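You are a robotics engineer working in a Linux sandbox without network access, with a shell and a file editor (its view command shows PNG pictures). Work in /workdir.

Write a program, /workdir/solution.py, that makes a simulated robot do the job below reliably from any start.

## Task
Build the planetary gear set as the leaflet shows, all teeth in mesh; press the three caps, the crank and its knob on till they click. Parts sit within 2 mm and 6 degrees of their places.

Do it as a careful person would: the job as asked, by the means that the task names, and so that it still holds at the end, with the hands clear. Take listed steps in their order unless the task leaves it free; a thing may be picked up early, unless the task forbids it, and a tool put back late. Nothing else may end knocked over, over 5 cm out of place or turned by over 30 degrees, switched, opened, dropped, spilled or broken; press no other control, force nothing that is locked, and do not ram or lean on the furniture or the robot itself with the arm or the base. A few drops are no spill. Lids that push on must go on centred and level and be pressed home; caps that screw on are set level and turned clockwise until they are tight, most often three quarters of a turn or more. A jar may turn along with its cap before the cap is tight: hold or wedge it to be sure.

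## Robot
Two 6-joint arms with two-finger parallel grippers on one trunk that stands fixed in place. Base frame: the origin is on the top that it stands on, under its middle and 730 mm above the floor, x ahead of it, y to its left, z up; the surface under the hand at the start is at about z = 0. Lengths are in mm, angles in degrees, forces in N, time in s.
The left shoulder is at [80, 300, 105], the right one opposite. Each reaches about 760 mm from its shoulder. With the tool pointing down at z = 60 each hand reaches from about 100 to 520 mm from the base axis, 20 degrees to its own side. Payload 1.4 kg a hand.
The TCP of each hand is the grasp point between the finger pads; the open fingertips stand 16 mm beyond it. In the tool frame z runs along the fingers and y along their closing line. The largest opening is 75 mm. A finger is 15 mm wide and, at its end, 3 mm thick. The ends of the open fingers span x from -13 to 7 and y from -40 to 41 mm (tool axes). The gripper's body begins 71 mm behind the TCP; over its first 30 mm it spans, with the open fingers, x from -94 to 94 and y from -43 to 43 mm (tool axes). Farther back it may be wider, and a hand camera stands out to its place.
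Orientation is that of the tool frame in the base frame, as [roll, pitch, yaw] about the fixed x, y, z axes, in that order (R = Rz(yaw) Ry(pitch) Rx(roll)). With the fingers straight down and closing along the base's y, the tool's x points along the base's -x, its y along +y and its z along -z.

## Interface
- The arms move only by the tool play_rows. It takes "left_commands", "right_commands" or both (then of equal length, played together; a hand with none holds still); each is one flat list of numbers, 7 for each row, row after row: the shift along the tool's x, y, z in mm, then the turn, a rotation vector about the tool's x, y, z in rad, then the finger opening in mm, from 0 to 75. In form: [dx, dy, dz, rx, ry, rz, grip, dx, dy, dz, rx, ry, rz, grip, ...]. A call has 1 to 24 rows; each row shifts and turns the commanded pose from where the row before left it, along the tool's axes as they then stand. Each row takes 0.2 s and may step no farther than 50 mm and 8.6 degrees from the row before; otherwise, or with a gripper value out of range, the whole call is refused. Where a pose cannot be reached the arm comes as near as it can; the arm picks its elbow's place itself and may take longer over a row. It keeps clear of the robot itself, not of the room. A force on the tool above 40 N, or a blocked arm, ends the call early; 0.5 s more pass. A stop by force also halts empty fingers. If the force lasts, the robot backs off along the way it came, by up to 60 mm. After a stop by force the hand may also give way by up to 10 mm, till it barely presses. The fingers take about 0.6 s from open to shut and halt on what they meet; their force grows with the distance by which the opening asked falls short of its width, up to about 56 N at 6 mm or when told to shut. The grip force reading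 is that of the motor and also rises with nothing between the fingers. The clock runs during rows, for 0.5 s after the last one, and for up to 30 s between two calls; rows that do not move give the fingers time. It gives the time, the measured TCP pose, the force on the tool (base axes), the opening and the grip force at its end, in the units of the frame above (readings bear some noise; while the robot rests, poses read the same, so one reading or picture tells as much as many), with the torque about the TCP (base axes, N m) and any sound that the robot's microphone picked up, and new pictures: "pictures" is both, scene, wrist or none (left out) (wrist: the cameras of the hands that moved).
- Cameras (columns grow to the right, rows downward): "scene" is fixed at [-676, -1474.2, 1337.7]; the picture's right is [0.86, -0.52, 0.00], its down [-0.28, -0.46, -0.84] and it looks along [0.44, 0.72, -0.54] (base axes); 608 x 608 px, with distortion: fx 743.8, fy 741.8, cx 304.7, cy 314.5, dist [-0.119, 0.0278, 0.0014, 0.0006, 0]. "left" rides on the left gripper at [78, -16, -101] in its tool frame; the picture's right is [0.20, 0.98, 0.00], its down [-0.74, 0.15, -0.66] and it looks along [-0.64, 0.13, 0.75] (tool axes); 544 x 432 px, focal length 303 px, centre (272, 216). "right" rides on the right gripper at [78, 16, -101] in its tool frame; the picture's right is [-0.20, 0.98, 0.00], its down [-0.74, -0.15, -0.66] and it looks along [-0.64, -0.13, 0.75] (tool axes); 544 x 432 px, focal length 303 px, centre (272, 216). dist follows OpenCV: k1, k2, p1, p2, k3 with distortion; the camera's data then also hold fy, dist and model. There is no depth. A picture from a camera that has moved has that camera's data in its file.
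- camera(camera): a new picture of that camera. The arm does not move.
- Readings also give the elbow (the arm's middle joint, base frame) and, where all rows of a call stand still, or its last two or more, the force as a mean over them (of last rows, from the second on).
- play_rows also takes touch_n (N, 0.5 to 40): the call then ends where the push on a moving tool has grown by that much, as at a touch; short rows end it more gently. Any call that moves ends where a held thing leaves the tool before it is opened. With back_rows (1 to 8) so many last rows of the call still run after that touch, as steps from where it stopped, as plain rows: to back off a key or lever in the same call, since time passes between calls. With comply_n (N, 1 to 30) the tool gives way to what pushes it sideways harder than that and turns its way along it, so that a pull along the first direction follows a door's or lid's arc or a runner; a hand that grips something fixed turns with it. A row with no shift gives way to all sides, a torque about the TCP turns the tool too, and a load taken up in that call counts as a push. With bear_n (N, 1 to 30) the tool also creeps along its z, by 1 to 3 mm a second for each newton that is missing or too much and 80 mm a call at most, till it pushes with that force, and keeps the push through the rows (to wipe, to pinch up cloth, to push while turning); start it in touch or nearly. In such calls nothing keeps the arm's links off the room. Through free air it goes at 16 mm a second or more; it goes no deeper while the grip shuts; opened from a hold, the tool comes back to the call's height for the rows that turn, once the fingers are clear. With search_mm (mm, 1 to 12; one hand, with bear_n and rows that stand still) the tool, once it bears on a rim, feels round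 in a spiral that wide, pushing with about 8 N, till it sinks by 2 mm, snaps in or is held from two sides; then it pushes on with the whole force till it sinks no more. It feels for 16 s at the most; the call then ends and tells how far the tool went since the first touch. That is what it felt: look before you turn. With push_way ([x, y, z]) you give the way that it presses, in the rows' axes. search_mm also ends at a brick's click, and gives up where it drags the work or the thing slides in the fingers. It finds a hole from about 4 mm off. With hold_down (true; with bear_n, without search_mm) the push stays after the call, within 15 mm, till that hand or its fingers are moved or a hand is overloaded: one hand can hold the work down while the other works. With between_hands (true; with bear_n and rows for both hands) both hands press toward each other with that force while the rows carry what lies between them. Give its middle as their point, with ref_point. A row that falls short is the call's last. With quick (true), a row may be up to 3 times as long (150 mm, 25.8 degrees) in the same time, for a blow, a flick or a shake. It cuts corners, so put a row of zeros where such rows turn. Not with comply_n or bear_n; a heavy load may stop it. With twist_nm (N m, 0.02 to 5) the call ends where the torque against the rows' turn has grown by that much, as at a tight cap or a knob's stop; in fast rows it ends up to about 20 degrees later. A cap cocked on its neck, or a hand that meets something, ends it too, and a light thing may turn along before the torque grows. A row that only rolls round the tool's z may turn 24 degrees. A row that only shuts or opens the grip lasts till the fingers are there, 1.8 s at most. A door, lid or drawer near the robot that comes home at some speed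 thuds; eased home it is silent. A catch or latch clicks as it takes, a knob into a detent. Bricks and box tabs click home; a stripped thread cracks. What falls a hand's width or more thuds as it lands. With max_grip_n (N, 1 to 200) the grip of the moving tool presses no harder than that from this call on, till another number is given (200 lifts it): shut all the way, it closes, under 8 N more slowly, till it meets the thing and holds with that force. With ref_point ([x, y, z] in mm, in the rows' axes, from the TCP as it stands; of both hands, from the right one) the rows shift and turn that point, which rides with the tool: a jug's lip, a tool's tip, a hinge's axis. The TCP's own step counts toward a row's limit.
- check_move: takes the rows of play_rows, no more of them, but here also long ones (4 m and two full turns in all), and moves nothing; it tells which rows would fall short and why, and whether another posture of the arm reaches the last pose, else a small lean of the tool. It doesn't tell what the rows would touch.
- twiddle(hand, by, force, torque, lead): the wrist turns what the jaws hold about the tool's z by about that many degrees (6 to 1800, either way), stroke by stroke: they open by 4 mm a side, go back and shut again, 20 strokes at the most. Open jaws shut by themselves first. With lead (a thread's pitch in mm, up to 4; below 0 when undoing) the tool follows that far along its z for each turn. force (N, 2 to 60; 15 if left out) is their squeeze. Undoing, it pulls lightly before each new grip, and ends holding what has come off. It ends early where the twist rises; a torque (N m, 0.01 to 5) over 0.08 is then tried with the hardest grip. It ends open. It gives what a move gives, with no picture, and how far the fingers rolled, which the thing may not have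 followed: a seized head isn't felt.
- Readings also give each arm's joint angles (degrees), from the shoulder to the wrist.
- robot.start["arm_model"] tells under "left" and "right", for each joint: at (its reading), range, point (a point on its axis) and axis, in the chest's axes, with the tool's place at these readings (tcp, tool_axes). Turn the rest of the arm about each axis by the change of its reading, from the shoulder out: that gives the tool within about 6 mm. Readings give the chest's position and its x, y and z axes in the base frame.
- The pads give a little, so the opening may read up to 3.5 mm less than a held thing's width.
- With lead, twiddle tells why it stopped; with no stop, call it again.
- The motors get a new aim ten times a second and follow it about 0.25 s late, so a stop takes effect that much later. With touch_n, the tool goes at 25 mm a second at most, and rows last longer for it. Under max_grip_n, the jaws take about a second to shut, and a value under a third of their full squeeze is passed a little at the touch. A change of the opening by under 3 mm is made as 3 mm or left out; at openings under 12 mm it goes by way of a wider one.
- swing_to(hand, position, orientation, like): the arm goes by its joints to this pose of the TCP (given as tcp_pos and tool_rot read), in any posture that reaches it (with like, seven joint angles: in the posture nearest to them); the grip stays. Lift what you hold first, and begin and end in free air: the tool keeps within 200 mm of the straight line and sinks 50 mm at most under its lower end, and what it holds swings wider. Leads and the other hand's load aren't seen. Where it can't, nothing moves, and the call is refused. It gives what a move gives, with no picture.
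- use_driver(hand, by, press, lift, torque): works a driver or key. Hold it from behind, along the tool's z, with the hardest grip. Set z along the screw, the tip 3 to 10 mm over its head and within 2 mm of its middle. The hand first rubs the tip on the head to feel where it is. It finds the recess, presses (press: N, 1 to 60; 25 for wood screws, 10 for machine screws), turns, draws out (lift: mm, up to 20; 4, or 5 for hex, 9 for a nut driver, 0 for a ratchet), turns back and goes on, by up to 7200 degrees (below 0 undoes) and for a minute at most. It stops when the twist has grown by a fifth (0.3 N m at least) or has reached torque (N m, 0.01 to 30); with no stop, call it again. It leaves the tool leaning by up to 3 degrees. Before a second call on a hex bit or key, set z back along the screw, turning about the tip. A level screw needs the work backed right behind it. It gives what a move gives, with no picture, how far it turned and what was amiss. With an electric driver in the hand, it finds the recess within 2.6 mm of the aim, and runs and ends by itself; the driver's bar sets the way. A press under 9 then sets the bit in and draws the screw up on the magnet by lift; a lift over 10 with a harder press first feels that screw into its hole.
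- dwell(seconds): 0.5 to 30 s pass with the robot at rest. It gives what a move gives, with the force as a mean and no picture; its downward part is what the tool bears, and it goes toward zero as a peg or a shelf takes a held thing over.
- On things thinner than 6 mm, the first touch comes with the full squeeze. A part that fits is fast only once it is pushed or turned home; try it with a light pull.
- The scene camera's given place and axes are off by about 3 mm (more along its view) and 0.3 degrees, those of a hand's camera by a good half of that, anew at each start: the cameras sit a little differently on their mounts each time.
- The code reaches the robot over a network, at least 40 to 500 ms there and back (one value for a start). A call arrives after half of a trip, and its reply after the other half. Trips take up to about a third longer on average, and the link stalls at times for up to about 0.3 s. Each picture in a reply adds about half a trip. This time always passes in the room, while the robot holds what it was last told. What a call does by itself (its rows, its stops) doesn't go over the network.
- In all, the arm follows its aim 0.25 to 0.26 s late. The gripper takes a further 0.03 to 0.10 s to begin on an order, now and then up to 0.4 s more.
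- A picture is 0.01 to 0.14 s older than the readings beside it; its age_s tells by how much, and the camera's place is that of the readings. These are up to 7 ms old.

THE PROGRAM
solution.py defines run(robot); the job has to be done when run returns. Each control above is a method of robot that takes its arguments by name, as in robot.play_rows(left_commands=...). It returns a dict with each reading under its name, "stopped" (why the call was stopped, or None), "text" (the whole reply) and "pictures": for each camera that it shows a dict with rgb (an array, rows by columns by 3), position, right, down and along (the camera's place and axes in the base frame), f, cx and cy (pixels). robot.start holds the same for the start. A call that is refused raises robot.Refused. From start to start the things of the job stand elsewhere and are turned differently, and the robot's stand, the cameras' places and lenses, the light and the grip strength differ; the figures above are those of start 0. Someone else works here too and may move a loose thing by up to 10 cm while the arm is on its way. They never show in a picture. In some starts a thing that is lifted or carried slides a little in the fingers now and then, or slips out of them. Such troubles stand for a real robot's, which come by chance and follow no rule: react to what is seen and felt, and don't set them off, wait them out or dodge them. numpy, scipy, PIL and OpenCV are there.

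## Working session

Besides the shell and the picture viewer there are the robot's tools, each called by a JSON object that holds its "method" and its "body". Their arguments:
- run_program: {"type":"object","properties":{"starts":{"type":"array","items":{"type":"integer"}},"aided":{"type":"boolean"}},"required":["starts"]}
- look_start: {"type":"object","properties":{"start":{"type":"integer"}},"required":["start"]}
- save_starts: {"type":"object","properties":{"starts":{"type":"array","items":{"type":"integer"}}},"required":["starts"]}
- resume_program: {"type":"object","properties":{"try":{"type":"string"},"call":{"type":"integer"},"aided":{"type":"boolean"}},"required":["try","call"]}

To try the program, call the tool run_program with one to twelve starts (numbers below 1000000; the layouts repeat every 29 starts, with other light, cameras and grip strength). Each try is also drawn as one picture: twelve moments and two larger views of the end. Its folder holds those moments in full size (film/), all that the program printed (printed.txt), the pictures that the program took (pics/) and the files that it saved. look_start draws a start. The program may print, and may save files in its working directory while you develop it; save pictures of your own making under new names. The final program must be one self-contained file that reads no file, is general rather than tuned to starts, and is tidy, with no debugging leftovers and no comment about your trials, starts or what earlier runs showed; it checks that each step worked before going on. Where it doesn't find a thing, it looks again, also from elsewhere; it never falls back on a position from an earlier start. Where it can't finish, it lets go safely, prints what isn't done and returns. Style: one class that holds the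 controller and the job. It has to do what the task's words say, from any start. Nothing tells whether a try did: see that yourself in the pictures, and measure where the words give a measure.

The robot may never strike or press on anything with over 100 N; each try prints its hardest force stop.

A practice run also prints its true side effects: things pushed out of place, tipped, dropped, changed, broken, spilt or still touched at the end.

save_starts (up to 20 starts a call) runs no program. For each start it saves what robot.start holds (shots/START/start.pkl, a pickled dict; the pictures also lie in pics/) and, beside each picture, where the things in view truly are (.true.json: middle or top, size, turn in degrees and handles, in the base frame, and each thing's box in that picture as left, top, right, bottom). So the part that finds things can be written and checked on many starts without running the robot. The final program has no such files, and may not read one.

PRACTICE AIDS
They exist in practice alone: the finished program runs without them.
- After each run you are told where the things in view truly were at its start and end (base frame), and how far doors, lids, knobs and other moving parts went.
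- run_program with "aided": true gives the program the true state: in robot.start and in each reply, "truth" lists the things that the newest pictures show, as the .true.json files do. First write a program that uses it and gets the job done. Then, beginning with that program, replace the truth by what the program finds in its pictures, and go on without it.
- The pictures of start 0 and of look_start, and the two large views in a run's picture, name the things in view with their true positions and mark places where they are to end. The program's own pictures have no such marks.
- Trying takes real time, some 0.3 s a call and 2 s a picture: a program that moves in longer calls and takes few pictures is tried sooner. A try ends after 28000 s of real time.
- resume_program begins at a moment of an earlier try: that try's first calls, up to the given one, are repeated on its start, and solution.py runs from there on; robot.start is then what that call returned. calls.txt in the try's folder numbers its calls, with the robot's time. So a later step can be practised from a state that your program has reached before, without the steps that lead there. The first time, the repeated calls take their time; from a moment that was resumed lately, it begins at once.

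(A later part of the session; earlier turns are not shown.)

```bash
cd /workdir && cat src/g_do.py
```

```text
    # ------------------------------------------------------------ planning

    def on_base(self, kind):
        return [part.seat for part in self.fitted if part.kind is kind]

    def seats(self, kind):
        """Where the next part of this kind may sit, in the base's axes.

        The crank goes on so that it stands over a cap, which backs it while the knob is pressed on.
        """
        pins = [pin for pin in PINS if all(math.dist(pin, seat[:2, 3]) > 10 for seat in self.on_base(kind))]
        if kind is PLANET:
            return [shift(*pin, PLATE) @ spin(2, 15 + 3 * wrap(heading(self.on_base(RING)[0]), 10)) for pin in pins]
        if kind is SUN:
            phases = [np.exp(12j * math.radians(15 - heading(seat))) for seat in self.on_base(PLANET)]
            return [shift(z=PLATE) @ spin(2, np.angle(sum(phases), deg=True) / 12)]
        if kind is CAP:
            return [shift(*pin, 29.7) for pin in pins]
        if kind is CRANK:
            ways = heading(self.on_base(SUN)[0]) + np.arange(0, 360, 90)
            return [shift(z=42) @ spin(2, min(ways, key=lambda way: abs(wrap(way, 120))))]
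        if kind is KNOB:
            return [self.on_base(CRANK)[0] @ shift(CRANK_REACH, 0, 9)]
        return [shift(z=PLATE if kind is RING else 20.5)]

    def top(self):
        """The height of all that stands on the base."""
        return max([36.0] + [apply(part.seat, part.kind.shape.points)[:, 2].max() for part in self.fitted])

    def hover(self, seat):
        """How high over its seat a part is clear of the set."""
        return self.top() + 15 - seat[2, 3]

    def table_effort(self, arm, part, tools, gape=GAPE):
        width = part.kind.width
        return self.effort(arm, tools, (width, width + gape), LIFT, self.posts(part))

    def seat_effort(self, arm, part, seat, tools):
        """The cost of fitting a part with these tool poses; a flat line of sight tells little of its place."""
        kind, tools = part.kind, shift(z=part.kind.release) @ tools
        flatness = -tools[..., 2, :3] @ unit(arm.mount[:3, 3])
        return (self.effort(arm, tools, (kind.width, kind.width + SLACKEN), self.hover(seat) - kind.release,
                            self.posts(part)) + (np.maximum(flatness + 0.7, 0) / 0.17) ** 2)

    def free_rests(self, part):
        """Poses on free spots of the table where a part could be put down, as an array of spots by turns.

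        A part that has toppled over may also be let go nearer to upright, so that it tips the rest of the way.
        """
        kind = part.kind
        spots = np.array([(x, y, 40) for x in range(200, 441, 40) for y in range(-240, 361, 60)], float)
        radius = np.linalg.norm((kind.shape.points - kind.middle)[:, :2], axis=1).max()
        room = np.minimum(distances(spots * [1, 1, 0], self.posts(part)),
                          self.room[tuple(((spots - GRID_START) / CELL).astype(int).T)]) - radius
        spots = spots[np.argsort(-np.minimum(room, 60) + np.hypot(*(spots[:, :2] - [300, 0]).T) / 20)[:14]]
        now = round(tilt(at_rest(kind, part.pose)))
        turned = [spin(2, yaw) @ leaning(kind, lean) for lean in ([now] if now in kind.rests else range(now, 0, -75))
                  for yaw in range(0, 360 if lean % 180 else max(kind.period, 1), 30)]
        return np.array([shift(x, y) @ np.array(turned) for x, y, _ in spots])

    def plan(self, kind):
        """Chooses the part, the arm and the grip; and a place to put it down, if no one grip will do."""
        parts = [part for part in self.loose if part.kind is kind]
        if not parts or not self.base:
            self.refuted = []
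            raise Lost(f"the {kind.name if self.base else 'base'} is not to be seen")
        for gape in (GAPE, GAPE / 2, GAPE / 4):
            takes = np.array([[self.table_effort(arm, part, part.pose @ kind.grips, gape) for arm in self.arms]
                              for part in parts])
            if takes.min() < np.inf:
                break
        gives = np.array([np.min([self.seat_effort(arm, parts[0], seat, self.base.pose @ seat @ kind.grips)
                                  for seat in self.seats(kind)], axis=(0, 1)) for arm in self.arms])
        gives[:, ~kind.fitting] = np.inf
        onward, rests = gives, None
        if (takes + gives[:, None]).min() > takes.min() + gives.min() + RELAY_COST or takes.min() == np.inf:
            part = parts[np.argmin(takes.min(axis=(1, 2, 3)))]
            rests = self.free_rests(part)
            stops = np.array([np.concatenate([self.table_effort(arm, part, spot[:, None, None] @ kind.grips)
                                              for spot in rests]).min(axis=1) for arm in self.arms])
            for _ in range(2):
                relays = stops + RELAY_COST + (stops + onward[:, None]).min(axis=(0, 2))[:, None]
                onward = np.minimum(gives, relays.min(axis=1))
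        total = takes + onward[:, None]
        which, hand, copy, variant = np.unravel_index(np.argmin(total), total.shape)
        if total.min() == np.inf:
            self.refuted += parts
            raise Lost(f"no hand can take the {kind.name} to its place")
        direct = gives[hand, variant] <= onward[hand, variant]
        rest = None if direct else rests.reshape(-1, 4, 4)[np.argmin(relays[hand, :, variant])]
        hold = Record(grip=kind.grips[copy, variant], width=kind.widths[variant], fitting=kind.fitting[variant],
                      gape=gape, seen=False, misses=0)
        return parts[which], self.arms[hand], hold, rest

    # ------------------------------------------------------------ picking and putting down

    def find(self, view, part):
        """Makes sure of a loose part in a close view, or finds it elsewhere in that view; tells if it is there."""
        kind, expected, upset = part.kind, part.pose, part.kind.name in self.upset
        seen = among(part, view.seen)
        there = seen or filled(view, kind, part.pose) > 0.4
        fits = detect(view, kind, FAIR, upset) if not seen or len(kind.rests + kind.falls * upset) > 1 else []
        places = [self.lie(kind, fit.pose) for fit in fits if fit.score > 0.6 and self.is_new(kind, fit.pose, part)]
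        place = min(places, key=lambda place: math.dist(place[:3, 3], expected[:3, 3]), default=None)
        near = place is not None and math.dist(place[:3, 3], expected[:3, 3]) < (40 if there else 160)
        if near and (not seen or abs(place[2, 2] ** 2 - expected[2, 2] ** 2) > 0.5):
            part.pose, part.mark, part.evidence = nearest_copy(kind, place, expected, True), None, 0 * part.evidence
            seen, there = False, True
        if there and not seen:
            self.fix_part(view, part, part.pose)
        return there

    def approach(self, arm, part, grip):
        """Brings the open fingers down round a loose part; tells False if it lies otherwise than planned."""
        self.travel(arm, self.joints_to_read(arm, shift(z=LIFT) @ part.pose @ grip))
        for height, tolerance in ((LIFT, 20), (14, 8), (0, 4)):
            expected = part.pose
            if height < LIFT:
                self.descend(arm, shift(z=height) @ expected @ grip)
            view = self.inspect(arm)
            if height and not self.find(view, part):
                self.drop_record(part)
                self.refuted.append(part)
                self.rise(arm, LIFT - height)
                raise Lost(f"the {part.kind.name} is no longer there")
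            if not part.kind.period:
                part.pose = nearest_copy(part.kind, part.pose, expected)
            if np.linalg.norm(offset(part.pose, expected) * [1, 1, 1, 0.6, 0.6, 0.6]) > tolerance:
                self.rise(arm, LIFT - height)
                return False
        return True

    def pick(self, arm, part, hold):
        """Takes a loose part; tells False if a new plan is due."""
        kind, grip, opening = part.kind, hold.grip, hold.width + hold.gape
        arm.grip = opening
        if not self.approach(arm, part, grip):
            return False
        self.settle(arm, part.pose @ grip, 0.7)
        self.set_grip(arm, 0)
        if not -4.5 < arm.opening - hold.width < 2:
            self.set_grip(arm, opening)
            self.rise(arm, LIFT)
            raise Setback(f"the fingers did not close on the {kind.name}")
        step = offset(inverse(self.tool(arm)) @ part.pose @ grip, np.eye(4)) * [1, 0, 1, 0, 1, 0]
        arm.held, arm.in_hand, part.mark = part, nudged(np.eye(4), step) @ inverse(grip), None
        arm.gripped, arm.hold = arm.in_hand, hold
        self.rise(arm, LIFT)
        self.check_hold(arm)
        self.inspect(arm)
        return True

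    def descend(self, arm, tool):
        """Goes down to a true pose, with a care for anything in the way."""
        self.settle(arm, shift(z=self.tool(arm)[2, 3] - tool[2, 3]) @ tool, 1.2)
        while self.tool(arm)[2, 3] - tool[2, 3] > 18:
            self.settle(arm, shift(z=self.tool(arm)[2, 3] - tool[2, 3] - 14) @ tool, 2)
        self.settle(arm, tool, 0.8)

    def check_hold(self, arm):
        part = arm.held
        if part and arm.opening < arm.hold.width - 4.6:
            arm.held = None
            self.drop_record(part)
            self.upset.add(part.kind.name)
            raise Lost(f"the {part.kind.name} slipped out of the fingers")

    def let_go(self, arm):
        part, arm.held = arm.held, None
        part.pose = self.tool(arm) @ arm.in_hand
        self.set_grip(arm, max(part.kind.width, arm.hold.width) + SLACKEN)

    def withdraw(self, arm):
        """Lifts the fingers clear of the set."""
        lowest = apply(self.tool(arm), finger_balls(0, arm.opening)[:, :3])[:, 2].min()
        self.rise(arm, max(self.top() + 10 - lowest, 5))

    def put_down(self, arm, rests):
        """Puts the held part on the table, in the easiest of these poses."""
        part = arm.held
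        tools = np.concatenate([copies(part.kind, rest) for rest in rests]) @ inverse(arm.in_hand)
        tools = np.array([shift(z=drop) @ tools for drop in (0, 3, 7, 12)])
        costs = self.table_effort(arm, part, tools) + [[0], [15], [30], [45]]
        if costs.min() == np.inf:
            raise Setback(f"the {part.kind.name} cannot be put down there")
        tool = tools[np.unravel_index(np.argmin(costs), costs.shape)]
        self.travel(arm, self.joints_to_read(arm, shift(z=LIFT) @ tool))
        self.inspect(arm)
        self.descend(arm, shift(z=3) @ tool)
        self.glide(arm, shift(z=-0.5) @ tool)
        self.let_go(arm)
        self.rise(arm, LIFT)
        part.pose, part.evidence = at_rest(part.kind, part.pose), part.evidence * (not part.kind.period)

    # ------------------------------------------------------------ fitting

    def choose_seat(self, arm, former=None):
        """The seat, in the base's axes, that the held part gets to most easily; the former one is favoured."""
        kind = arm.held.kind
        seats = np.concatenate([copies(kind, seat) for seat in self.seats(kind)])
        costs = self.seat_effort(arm, arm.held, seats[0], self.base.pose @ seats @ inverse(arm.in_hand))
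        if costs.min() == np.inf or not arm.hold.fitting or kind.period and not arm.hold.seen:
            raise Awkward(f"the {kind.name} cannot be fitted as it is held")
        if former is not None:
            costs[np.argmin([np.linalg.norm(offset(seat, former)) for seat in seats])] -= 5
        return seats[np.argmin(costs)]

    def over(self, arm, seat, height):
        """The tool pose that holds the load so high over its seat."""
        return shift(z=height) @ self.base.pose @ seat @ inverse(arm.in_hand)

    def view_set(self, arm):
        """A view of the set from where the hand is; if it doesn't show there, looks for it from above."""
        view = self.inspect(arm)
        if among(self.base, view.seen):
            return view
        if not self.search_set(view):
            blind = (arm, self.tool(arm))
            view = self.inspect(self.oversee([arm], self.base))
            if among(self.base, view.seen):
                self.shunned.append(blind)
                raise Setback("the set was out of view")
            if not self.search_set(view):
                self.shunned.append((arm, self.tool(arm)))
                raise Lost("the set is not to be seen")
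        raise Setback("the set has been moved")

    def line_up(self, arm):
        """Brings the held part just over the place where it starts to fit; gives its seat."""
        kind, seat = arm.held.kind, self.choose_seat(arm)
        for _ in range(4):
            self.travel(arm, self.joints_to_read(arm, self.over(arm, seat, self.hover(seat))))
            self.view_set(arm)
            seat = self.choose_seat(arm, seat)
            if self.astray(arm, seat) < 15:
                break
        else:
            raise Setback(f"the {kind.name} does not come over its place")
        self.descend(arm, self.over(arm, seat, kind.entry + 3.5))
        for tolerance in (1.2, 1.6, 2.5, 4):
            self.view_set(arm)
            seat = self.nearest_seat(kind, seat)
            astray = self.astray(arm, seat)
            self.settle(arm, self.over(arm, seat, kind.entry + 2.5), 0.35)
            if astray < tolerance:
                self.check_hold(arm)
                return seat
        raise Setback(f"the {kind.name} does not line up")

    def nearest_seat(self, kind, seat):
        options = np.concatenate([copies(kind, other) for other in self.seats(kind)])
        return min(options, key=lambda option: np.linalg.norm(offset(option, seat)))

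    def astray(self, arm, seat):
        step = offset(self.tool(arm) @ arm.in_hand, self.base.pose @ seat)
        return np.linalg.norm(step * [1, 1, 0, 0.4, 0.4, 0.4])

    def height_over(self, arm, seat):
        return (self.tool(arm) @ arm.in_hand - self.base.pose @ seat)[2, 3]

    def sink(self, arm, seat):
        """Lowers the held part toward its seat till it is down or stops; tells how high it still is.

        The aim runs 6 mm ahead of the soft arm at most, which pushes with some 4 N.
        """
        end, height = arm.held.kind.release, np.inf
        while end + 1 < self.height_over(arm, seat) < height - 1.2:
            height = self.height_over(arm, seat)
            self.glide(arm, self.over(arm, seat, max(end - 2, height - 6)), 2.5, SIDEWAYS)
        return self.height_over(arm, seat)

    def lower(self, arm, seat):
        """Works the held part onto its seat; tells if it went on.

        Where it lands beside its pin, it is lifted and set down a little aside; where teeth meet, it is turned.
        """
        kind = arm.held.kind
        sight = spin(2, heading(inverse(self.base.pose) @ self.tool(arm)))[:2, :2]
        for count, aside in enumerate(PECKS @ sight.T):
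            spot = shift(*aside) @ seat
            if count:
                self.glide(arm, self.over(arm, spot, kind.entry + 2.5), 2.5)
                self.settle(arm, self.over(arm, spot, kind.entry + 2.5))
            height = self.sink(arm, spot)
            for angle in () if kind.clicks else (4, 8, 12, 15):
                if kind.release + 1.5 < height < kind.entry - 3 or kind is RING and height > 1.8 and not count:
                    self.wiggle(arm, self.base.pose @ spot @ shift(z=height), angle / 3 if kind is RING else angle)
                    height = self.sink(arm, spot)
            if height < (3.8 if kind.clicks else kind.entry - 2.5):
                break
        self.play(arm, [nudged(arm.read, offset(arm.aim, arm.read) / 4)])
        return height < (3.8 if kind.clicks else min(kind.release + 3, kind.entry - 2.5))

    def wiggle(self, arm, axis, angle):
        """Turns the tool to and fro about a part's axis, and stirs it a little."""
        centre = pose((arm.read @ inverse(self.tool(arm)) @ axis)[:3, 3])
        self.play(arm, [centre @ shift(*circle(1.5 * math.sin(math.pi * k / 18) ** 0.5, 1, start=40 * k)[0])
                        @ spin(2, angle * math.sin(math.pi * k / 9)) @ inverse(centre) @ arm.aim
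                        for k in range(1, 18)] + [arm.aim])

    def fit_in(self, arm):
        """Puts the held part on its seat, presses it home if it clicks, and lets go."""
        part, kind = arm.held, arm.held.kind
        seat, clicks = self.line_up(arm), self.clicks
        self.base.mark = None
        seated = self.lower(arm, seat)
        for force in (20, 28):
            if seated and kind.clicks and self.clicks == clicks:
                self.press(arm, force)
                seated = self.height_over(arm, seat) < 4.5 or self.sink(arm, seat) < 3.8 or self.clicks > clicks
        if not seated:
            self.shunned.append((arm, self.tool(arm)))
            self.rise(arm, self.hover(seat) - self.height_over(arm, seat))
            arm.hold.misses += 1
            raise (Setback if arm.hold.misses < 2 else Awkward)(f"the {kind.name} did not go on")
        for _ in range(3):
            if kind is PLANET and self.height_over(arm, seat) < kind.release - 0.7:  # or the fingers jam in the ring
                self.glide(arm, shift(z=kind.release + 0.5 - self.height_over(arm, seat)) @ self.tool(arm), 2.5)
        self.let_go(arm)
        self.drop_record(part)
        part.seat = part.home = seat
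        part.clicked, part.sure, part.presses = self.clicks > clicks, False, 0
        self.fitted.append(part)
        self.withdraw(arm)

    # ------------------------------------------------------------ checking and mending

    def watch_set(self):
        """A close view of the set from above, by the hand that is there or can get there."""
        for arm in self.arms:
            tool = self.tool(arm)
            if math.dist(tool[:2, 3], self.base.pose[:2, 3]) < 75 and tool[2, 2] < -0.75:
                return self.view_set(arm)
        return self.view_set(self.oversee(self.arms, self.base))

    def rise_over_seat(self, view, part):
        """How far the highest side of a part's foot stands over its seat; None if it is not there at all."""
        seat = self.base.pose @ part.seat
        fits = [match(view, [member(part.kind, view.hidden)], shift(z=height) @ seat, (0.3, 0.3, 6, 1.5, 1.5, 8),
                      expected=seat) for height in np.arange(0, part.kind.entry + 3, 4)]
        fit = max((fit for fit in fits if fit), key=lambda fit: fit.count, default=None)
        if not fit or fit.share < 0.45:
            return None
        radius = np.abs(part.kind.shape.points[:, 1]).max()
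        return (fit.pose - seat)[2, 3] + radius * math.sin(math.radians(tilt(inverse(seat) @ fit.pose)))

    def check_seat(self, part):
        """Looks how the newest part sits, and presses on it if it is not home."""
        kind, view = part.kind, self.watch_set()
        height = self.rise_over_seat(view, part)
        if height is None:
            view = self.view_set(self.oversee(self.arms, self.base))
            height = self.rise_over_seat(view, part)
        absent = height is None and filled(view, kind, self.base.pose @ part.seat) < (0.15 if part.clicked else 0.4)
        if absent or (kind is RING or kind is CARRIER) and (height is None or height > 1.6 and part.presses >= 3):
            self.fitted.pop()
            self.upset.add(kind.name)
            raise Lost(f"the {kind.name} is not in its place")
        height = np.clip(0 if height is None else height, 0, kind.entry + 3)
        if part.clicked or height < 1.6 and (not kind.clicks or part.presses >= 3):
            part.sure = True
        else:
            self.press_on(part, height)

    def reach_for(self, part, opening, tools, height, angle=0.0):
        """Brings a hand to a height over the easiest of these poses on a fitted part; gives the arm and that pose.

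        The pose must still be within reach when the part has gone round the set's axis by the angle.
        """
        posts, lift = self.posts(part), self.hover(part.seat) - 5
        costs = np.array([sum(self.effort(arm, self.base.pose @ spin(2, way) @ part.seat @ tools, (opening, opening),
                                          lift, posts) for way in (0, angle)) + 6 * arm.parked for arm in self.arms])
        if costs.min() == np.inf:
            raise Setback(f"no hand can get at the {part.kind.name}")
        hand, *index = np.unravel_index(np.argmin(costs), costs.shape)
        arm, tool = self.arms[hand], tools[tuple(index)]
        arm.grip = opening
        self.travel(arm, self.joints_to_read(arm, self.on_part(part, tool, lift)))
        self.view_set(arm)
        self.descend(arm, self.on_part(part, tool, height + 2))
        self.view_set(arm)
        self.settle(arm, self.on_part(part, tool, height))
        self.base.mark = None
        return arm, tool

    def on_part(self, part, tool, lift=0.0):
        return shift(z=lift) @ self.base.pose @ part.seat @ tool

    def press_on(self, part, height):
        """Presses on top of a part with the empty fingers."""
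        part.presses += 1
        arm, tool = self.reach_for(part, *part.kind.thumbs, height + 3)
        clicks = self.clicks
        self.glide(arm, self.on_part(part, tool, height - 4), 2.5)
        if part.kind.clicks:
            self.press(arm, 28 if part.presses == 1 else 35)
        else:
            self.glide(arm, self.on_part(part, tool, -3), 2.5)
            self.wiggle(arm, self.base.pose @ part.seat, 8)
        part.clicked |= self.clicks > clicks
        self.withdraw(arm)

    def crank_error(self):
        """The turn that takes the crank to where the leaflet has it: a quarter turn before a pin."""
        return -wrap(heading(self.on_base(CRANK)[0]) + 90, 120)

    def turn_crank(self):
        """Turns the crank by its knob to where the leaflet has it; that also proves the mesh."""
        knob = self.fitted[-1]
        arm, _ = self.reach_for(knob, KNOB.width + 10, grips(24, [(0, 0, 14)], (0,), range(-20, 41, 10), 11), 0,
                                self.crank_error())
        self.set_grip(arm, 0)
        try:
            for _ in range(3):
                angle, start = self.crank_error(), inverse(self.base.pose) @ self.tool(arm)
                if abs(angle) < 1.5:
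                    break
                for share in np.linspace(0, 1, math.ceil(abs(angle) / 10) + 1)[1:]:
                    self.glide(arm, self.base.pose @ spin(2, share * angle) @ start, 2, SIDEWAYS)
                x, y, _ = apply(inverse(self.base.pose) @ self.tool(arm) @ inverse(start), knob.seat[:3, 3])
                self.turn_train(wrap(math.degrees(math.atan2(y, x)) - heading(knob.seat)))
                self.inspect(arm)
        finally:
            self.set_grip(arm, KNOB.width + 10)
            self.withdraw(arm)

    # ------------------------------------------------------------ the whole job

    def next_step(self):
        """Does what comes next for the part whose turn it is."""
        if self.fitted and not self.fitted[-1].sure:
            self.check_seat(self.fitted[-1])
        elif len(self.fitted) == len(STEPS):
            self.watch_set()
            self.trued = abs(self.crank_error()) < 3
            if not self.trued:
                self.turn_crank()
        elif not any(arm.held for arm in self.arms):
            part, arm, hold, rest = self.plan(STEPS[len(self.fitted)])
            if self.pick(arm, part, hold) and rest is not None:
                self.put_down(arm, [rest])
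        else:
            arm = next(arm for arm in self.arms if arm.held)
            try:
                self.fit_in(arm)
            except Awkward:
                self.put_down(arm, self.free_rests(arm.held).reshape(-1, 4, 4))
                raise

    def done(self):
        return sum(part.sure for part in self.fitted)

    def build(self):
        """Works through the steps; gives up after many tries in a row that bring no part home."""
        tries, lost = 0, not self.surveys
        while not self.trued and tries < PATIENCE:
            done = self.done()
            try:
                if lost:
                    self.survey()
                lost = False
                self.next_step()
            except Setback as setback:
                print(f"Setback: {setback}.")
                lost = lost or isinstance(setback, Lost)
            tries = 0 if self.done() > done else tries + 1

    def finish(self):
        """Puts down what is still held, takes the hands away and tells how far the job got."""
        for arm in self.arms:
            with suppress(Setback):
                if arm.held:
                    self.put_down(arm, self.free_rests(arm.held).reshape(-1, 4, 4))
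            if arm.held:
                self.let_go(arm)
            with suppress(Setback):
                self.park(arm)
        missing = [part.kind.name for part in self.fitted if not part.sure or part.kind.clicks and not part.clicked]
        missing += [kind.name for kind in STEPS[len(self.fitted):]]
        missing += [] if missing or self.trued else ["turning the crank to its place"]
        print(f"Not done: {', '.join(missing)}." if missing else "The gear set is built.")


def run(robot):
    builder = GearBuilder(robot)
    try:
        builder.build()
    finally:
        builder.finish()
```

```bash
cd /workdir && cat src/e_job.py
```

```text
# ---------------------------------------------------------------- the job

# How high the hand comes in over a loose part; how much wider than a part the fingers open to take it, and to let go.
LIFT, GAPE, SLACKEN = 45.0, 14.0, 6.0
# The effort of putting a part down to grip it anew; how many tries in a row may bring no part home.
RELAY_COST, PATIENCE = 6, 18
# The share of each lag that is made up for on the way up or down.
SIDEWAYS = np.array([0.5, 0.5, 0, 0.5, 0.5, 0.5])
# The map of the free room over the table.
CELL, GRID_START, GRID_SIZE = 8.0, np.array([-80, -720, 0]), (112, 181, 42)
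# The robot's own mast, shoulders and foot plates; the layer over the table that a travelling hand keeps out of.
ROBOT_POSTS = np.array(discs([(0, 0)], 60, 800) + discs([(60, 300), (60, -300)], 66, 220)
                       + discs([(60, y) for y in (-370, -230, 230, 370)], 45, 20), float)
LOW_AIR = (0, 0, 0, 2000, 32)
# How far a part may be from where it is expected: before the calibration, after it, and in a close look.
ROUGH, FAIR, FINE = (20, 20, 12, 3, 3, 15), (8, 8, 3, 1.2, 1.2, 15), (4, 4, 0.4, 0.25, 0.25, 8)
# Postures to look from: distance and bearing from the shoulder (outward above zero), the hand's turn, the opening.
OUTLOOKS = [(300, 12, 0, 75), (335, -15, 0, 0), (335, -42, 0, 0), (270, -66, 0, 0), (200, -42, 0, 75),
            (170, -50, -40, 75), (135, -8, 0, 0), (170, 20, 25, 75), (230, 35, 0, 75)]
PARKING = (230, 35)
# Where a part that misses its pin is set down next: along the line of sight, and across it.
PECKS = np.array([(0, 0), (-1.3, 0), (1.3, 0), (0, 1.2), (0, -1.2), (-2.6, 0), (2.6, 0), *circle(2.4, 4, start=45)])


class Setback(Exception):
    """A step did not work out; the job may go on from a new look."""


class Lost(Setback):
    """Something has to be looked for all over the table."""


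class Awkward(Setback):
    """The part has to be gripped anew."""


class GearBuilder:
    """Surveys the table, then fetches, fits and checks the parts one by one."""

    def __init__(self, robot):
        self.robot = robot
        self.arms = [Record(name=name, side=side, errors=np.zeros(len(ERROR_SPREAD)), stand=np.eye(4), grip=75.0,
                            held=None, parked=False, whites=[]) for name, side in SIDES.items()]
        self.take_readings(robot.start)
        for arm in self.arms:
            arm.aim = arm.read
            arm.mount = inverse(arm.read) @ camera_pose(robot.start["pictures"][arm.name])
        self.base, self.mat = None, Record(pose=np.eye(4))
        self.loose, self.fitted, self.sightings, self.shunned, self.refuted = [], [], [], [], []
        self.room = np.full(GRID_SIZE, 500.0)
        self.surveys, self.clicks, self.trued, self.upset = 0, 0, False, set()

    # ------------------------------------------------------------ moving

    def take_readings(self, reply):
        self.reply = reply
        for arm in self.arms:
            rotation = Rotation.from_euler("xyz", reply[f"{arm.name}_tool_rot"], degrees=True).as_matrix()
            arm.read, arm.opening = pose(reply[f"{arm.name}_tcp_pos"], rotation), reply[f"{arm.name}_opening"]
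            arm.force, arm.moment = np.array(reply[f"{arm.name}_wrist_force"]), np.array(reply[f"{arm.name}_moment"])

    def tool(self, arm, joints=None):
        """Where the tool truly is, now or at these joint readings."""
        joints = joints_for(arm.side, arm.read) if joints is None else joints
        return arm.stand @ chain(arm.side, joints + bending(arm.side, joints) @ arm.errors[:10])[2]

    def joints_to_read(self, arm, tool):
        """The joint readings at which the tool is truly at this pose."""
        joints = true = joints_for(arm.side, inverse(arm.stand) @ tool)
        if np.isnan(true).any():
            raise Setback(f"a pose is beyond the {arm.name} arm")
        for _ in range(2):
            joints = true - bending(arm.side, joints) @ arm.errors[:10]
        return joints

    def play(self, arm, path):
        """Moves the arm's aim through poses, given as they would read; tells why it stopped, if it did."""
        rows = []
        for before, after in zip([arm.aim] + path, path):
            step = offset(after, before)
            count = math.ceil(max(np.linalg.norm(step[:3]) / 40, np.linalg.norm(step[3:]) / 8, 1))
            for k in range(count):
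                row = inverse(nudged(before, step * k / count)) @ nudged(before, step * (k + 1) / count)
                rows.append(np.r_[row[:3, 3], np.radians(turn_vector(row)), arm.grip])
        arm.aim = path[-1]
        for first in range(0, len(rows), 24):
            commands = {f"{arm.name}_commands": np.concatenate(rows[first:first + 24]).tolist()}
            try:
                self.take_readings(self.robot.play_rows(**commands))
            except self.robot.Refused as refusal:
                arm.aim = arm.read
                return str(refusal)
            self.clicks += any(sound in self.reply["text"] for sound in ("snap", "click"))
            if self.reply["stopped"] or "out of reach" in self.reply["text"]:
                arm.aim = arm.read
                return self.reply["stopped"] or "out of reach"
        return None

    def glide(self, arm, tool, stride=10.0, lasting=0.0):
        """Moves the tool straight to a true pose, allowing for the share of the present lag that will last."""
        goal = chain(arm.side, self.joints_to_read(arm, tool))[2]
        step = offset(nudged(goal, lasting * offset(arm.aim, arm.read)), arm.aim)
        count = math.ceil(max(np.linalg.norm(step[:3]) / stride, np.linalg.norm(step[3:]) / 4, 1))
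        return self.play(arm, [nudged(arm.aim, step * (k + 1) / count) for k in range(count)])

    def settle(self, arm, tool, tolerance=0.5):
        """Corrects the lag of the soft joints until the tool is at a true pose; backs off from what is in the way.

        A share of each lag is taken to be lasting, so that the aim comes to be where the arm rests.
        """
        sag = np.zeros(6)
        for count in range(15):
            step = offset(tool, self.tool(arm))
            if math.hypot(*step[:2]) < tolerance and abs(step[2]) < 2 * tolerance and np.linalg.norm(step[3:]) < 0.6:
                return
            if count > 9 and np.linalg.norm(step[:3]) < 0.5 * (count - 8):
                return
            if self.glide(arm, tool, lasting=0.6 if count < 4 else 0.35):
                sag = np.zeros(6)
                break
            lag = offset(arm.read, arm.aim)
            if np.linalg.norm((sag + lag)[:3]) > 12 or arm.force[2] > 9 and (sag + lag)[2] > 5:
                break
            arm.aim, sag = nudged(arm.aim, 0.12 * lag), sag + 0.12 * lag
        arm.aim = nudged(arm.aim, -sag)
        self.glide(arm, shift(z=8) @ self.tool(arm))
        self.check_hold(arm)
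        self.shunned.append((arm, tool))
        raise Setback(f"something is in the way of the {arm.name} hand")

    def set_grip(self, arm, opening):
        arm.grip = float(np.clip(opening, 0, 75))
        self.play(arm, [arm.aim])

    def press(self, arm, force):
        """Pushes straight down with the fingertips and eases off again; the soft joints are the spring.

        An arm that lags by more than 150 mm counts as blocked and is let spring back, so the strain stays below that.
        """
        joints = joints_for(arm.side, arm.read)
        places, axes, tool = chain(arm.side, joints)
        torques = -force * np.cross(axes, apply(tool, [0, 0, 13]) - places)[:, 2]
        strain = np.clip(joints + 1.06 * torques / STIFFNESS, LOWEST + 1, HIGHEST - 1) - joints
        strain *= min(1, 148 / math.dist(chain(arm.side, joints + strain)[2][:3, 3], tool[:3, 3]))
        path = [chain(arm.side, joints + share * strain)[2] for share in np.linspace(0.2, 1, int(force / 2.5))]
        if not self.play(arm, path + path[-1:] * 3):
            self.play(arm, path[-2::-2] + path[:1])
            self.play(arm, [arm.read])

    def rise(self, arm, height):
        """Lifts the tool straight up, as far toward that height as the arm allows."""
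        goals = [shift(z=share * height) @ self.tool(arm) for share in (1, 0.8, 0.6, 0.4, 0.2)]
        for goal in goals:
            if self.margins(arm, goal).min() > 1:
                self.glide(arm, goal, 8, SIDEWAYS)
                if self.regain_aim(arm, 0):
                    self.glide(arm, goal, 8)
                return

    @staticmethod
    def regain_aim(arm, share):
        """Takes a share of a small lag to be lasting; a large lag with no load means that the aim has shifted."""
        lag = offset(arm.read, arm.aim)
        large = np.linalg.norm(lag * [1, 1, 1, 3, 3, 3]) > 10
        shifted = large and abs(arm.force[2]) < 6 and np.linalg.norm(arm.moment) < 0.18
        arm.aim = nudged(arm.aim, (0.9 * shifted if large else share) * lag)
        return shifted

    def travel(self, arm, joints):
        """Takes the arm to these joint readings by the lowest way that is clear; the other arm parks first."""
        for other in self.arms:
            if other is not arm and self.surveys:
                self.park(other)
        arm.parked = False
        ends, posts = (joints_for(arm.side, arm.read), joints), np.vstack([self.posts(arm.held), LOW_AIR])
        wanted = min(14, *self.clearance(arm, ends, posts) - 1)
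        routes = [np.array(start + end[::-1]) for start in self.ways_out(arm, ends[0])
                  for end in self.ways_out(arm, ends[1])]
        lengths = [np.cumsum(np.r_[0, np.abs(np.diff(route, axis=0) * [1.3, 1.3, 1.3, 1, 1, 0.7]).max(axis=1) + 1e-6])
                   for route in routes]
        best, best_gap = None, -np.inf
        for route, length in sorted(zip(routes, lengths), key=lambda pair: pair[1][-1]):
            count = math.ceil(length[-1] / (2.6 if arm.held else 3.4)) + 1
            share = np.arange(1, count + 1) / count
            along = length[-1] * (share - 0.4 * np.sin(2 * np.pi * share) / (2 * np.pi))
            postures = np.array([np.interp(along, length, column) for column in route.T]).T
            gap = self.clearance(arm, postures, posts).min()
            if gap > best_gap:
                best, best_gap = postures, gap
            if gap >= wanted:
                break
        stopped = self.play(arm, [chain(arm.side, posture)[2] for posture in best])
        self.check_hold(arm)
        if stopped:
            self.shunned.append((arm, self.tool(arm, joints)))
            raise Setback(f"the {arm.name} arm did not get there ({stopped})")
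        self.regain_aim(arm, 0.3)

    def ways_out(self, arm, joints):
        """Ways from a posture up into free air, as lists of postures."""
        ways = [[joints]]
        higher = joints_for(arm.side, shift(z=30) @ chain(arm.side, joints)[2])
        if np.all((higher > LOWEST + 1) & (higher < HIGHEST - 1)):
            ways.append([joints, higher])
        drawn_in = np.r_[joints[0], 0, 93, 80, 90, joints[5]]
        return ways + [ways[-1] + [ways[-1][-1] + share * (drawn_in - ways[-1][-1])] for share in (0.25, 0.55, 1)]

    def outlook(self, arm, distance, bearing, yaw=0):
        """The joint readings that hold the hand high over the table, its camera looking down and ahead."""
        x, y = circle(distance, 1, 60, 300, bearing)[0]
        tool = tool_at(x, arm.side * y, min(160, 120 + distance / 5), arm.side * (bearing + yaw), distance / 28 - 5)
        return joints_for(arm.side, tool)

    def park(self, arm):
        if not arm.parked:
            arm.parked = True
            self.travel(arm, self.outlook(arm, *PARKING))
            arm.parked = True

    def oversee(self, arms, part):
        """Takes the handiest of these arms to where its camera has a part in full view; tells which."""
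        tools = np.array([tool_at(*middle_of(part)[:2], height, yaw, pitch) @ shift(aside)
                          for height in (100, 135) for aside in (-15, 70)
                          for yaw in range(0, 360, 15) for pitch in (-10, 0, 10, 20, 30)])
        tools = tools[self.gaps(tools, np.vstack([finger_balls(0, 75), body_balls(0)]), ROBOT_POSTS)[1] > 15]
        flatness = ramp(unit(tools[:, :3] @ [78, 0, -101, 1] - middle_of(part))[:, 2], 0.85, 0.5)
        costs = np.array([self.effort(arm, tools, (0, 75), 0, self.posts(arm.held)) + 3 * arm.parked + 8 * flatness
                          + np.linalg.norm(tools[:, :3, 3] - middle_of(part), axis=1) / 10 for arm in arms])
        if not np.isfinite(costs).any():
            raise Lost(f"no hand can have a close look at the {part.kind.name}")
        hand, index = np.unravel_index(np.argmin(costs), costs.shape)
        arm = arms[hand]
        arm.grip = arm.grip if arm.held else 75.0
        self.travel(arm, self.joints_to_read(arm, tools[index]))
        return arm

    # ------------------------------------------------------------ keeping clear

    def posts(self, without=None):
        parts = [self.base] * (self.base is not None) + self.fitted + self.loose
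        return np.vstack([ROBOT_POSTS] + [posts_of(part.kind, self.place_of(part))
                                          for part in parts if part is not without])

    def place_of(self, part):
        return self.base.pose @ part.seat if among(part, self.fitted) else part.pose

    def gaps(self, tools, balls, posts):
        """For each tool pose, how far the balls stay from the table and the posts, and from all else."""
        points = np.einsum("nij,bj->nbi", tools[:, :3, :3], balls[:, :3]) + tools[:, None, :3, 3]
        low, high = points.min(axis=(0, 1))[:2], points.max(axis=(0, 1))[:2]
        reach = (posts[:, 2] + posts[:, 3] + balls[:, 3].max() + 30)[:, None]
        near = np.all((posts[:, :2] > low - reach) & (posts[:, :2] < high + reach), axis=1)
        hard = np.minimum(points[..., 2], distances(points, posts[near]) if near.any() else np.inf)
        soft = ndimage.map_coordinates(self.room, np.moveaxis((points - GRID_START) / CELL, -1, 0), order=1,
                                       mode="nearest")
        return (hard - balls[:, 3]).min(axis=1), (soft - balls[:, 3]).min(axis=1)

    def clearance(self, arm, postures, posts):
        """How far the hand and its load stay from everything, in each of these postures."""
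        balls = [finger_balls(*sorted([arm.opening, max(arm.grip, arm.opening * (arm.held is not None))])),
                 body_balls(arm.side)]
        if arm.held:
            points = arm.held.kind.shape.points
            balls.append(np.pad(apply(arm.in_hand, points[::max(1, len(points) // 70)]), ((0, 0), (0, 1))))
        return np.minimum(*self.gaps(np.array([self.tool(arm, posture) for posture in postures]),
                                     np.vstack(balls), posts))

    def margins(self, arm, tools):
        """How far each joint stays from its ends at these true tool poses."""
        joints = joints_for(arm.side, inverse(arm.stand) @ tools) - arm.errors[:6]
        return np.nan_to_num(np.minimum(joints - LOWEST, HIGHEST - joints), nan=-99)

    def effort(self, arm, tools, openings, lift, posts):
        """The cost of working at each tool pose, coming from so far above it; infinite where it can't be done."""
        shape, tools = tools.shape[:-2], tools.reshape(-1, 4, 4)
        margins = np.minimum(self.margins(arm, tools), self.margins(arm, shift(z=lift) @ tools))
        usable = (margins.min(axis=1) > 2.5) & (np.abs(tools[:, 2, 1]) < 0.15) & (tools[:, 2, 2] < -0.3)
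        cost, tools = np.full(len(tools), np.inf), tools[usable]
        if len(tools):
            tips, tips_room = self.gaps(tools, finger_balls(*openings), posts)
            body, body_room = self.gaps(tools, body_balls(arm.side), posts)
            room = np.minimum(tips_room, body_room)
            total = ((np.degrees(np.arccos(np.minimum(-tools[:, 2, 2], 1))) / 22) ** 2
                     + 4 * ramp((margins[usable] * [1, 1, 1, 2.5, 1, 1]).min(axis=1), 16, 2) ** 2
                     + 2 * ramp(tips, 3, 0.5) ** 2 + 6 * ramp(body, 22, 2) ** 2 + (np.maximum(22 - room, 0) / 7) ** 2)
            for other, tool in self.shunned:
                apart = (np.linalg.norm(tools[:, :3, 3] - tool[:3, 3], axis=1) / 80
                         + np.linalg.norm(tools[:, :3, :3] - tool[:3, :3], axis=(1, 2)) / 0.9)
                total += 5 * (other is arm) * ramp(apart, 1.5, 0.5)
            cost[usable] = np.where((tips > 0.3) & (body > 2) & (room > -22), total, np.inf)
        return cost.reshape(shape)

    # ------------------------------------------------------------ looking

    def look(self, arm):
        """A picture from a hand that has come to rest, with the joint readings that belong to it."""
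        self.take_readings(self.robot.dwell(seconds=0.5))
        view = develop(self.robot.camera(camera=arm.name)["pictures"][arm.name], arm.whites)
        view.arm, view.joints, view.opening = arm, joints_for(arm.side, arm.read), arm.opening
        self.aim(view)
        return view

    def aim(self, view):
        """Gives a view its pose by the newest calibration, and the mask of what the hand hides in it."""
        view.tool = self.tool(view.arm, view.joints)
        view.pose = view.tool @ view.arm.mount
        mask = cover(view, fingers(view.opening), view.tool)
        view.hand = grown(mask, 5)
        view.hand[250:] = grown(mask, 15)[250:]
        view.hand[325:] = 1
        view.hidden = view.hand
        if view.arm.held:
            load = cover(view, view.arm.held.kind.shape, view.tool @ view.arm.in_hand)
            view.hidden = np.maximum(view.hand, grown(load, 5))

    def calibrate_mount(self, arm, views):
        """Finds how the camera truly sits on the hand, from the fingers' outlines."""
        steps = []
        for view in views:
            hand = Record(shape=fingers(view.opening), colour="finger")
            below = np.zeros_like(view.hidden)
            below[290:] = 1
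            fit = match(view, [member(hand, below)], view.tool, (2, 2, 2, 0.2, 0.2, 0.2), (10, 6, 4, 2.5, 2, 2))
            if fit and fit.share > 0.5 and view.opening > 50:
                steps.append(offset(inverse(fit.pose) @ view.pose, arm.mount))
        if steps:
            arm.mount = nudged(arm.mount, np.median(steps, axis=0))
```

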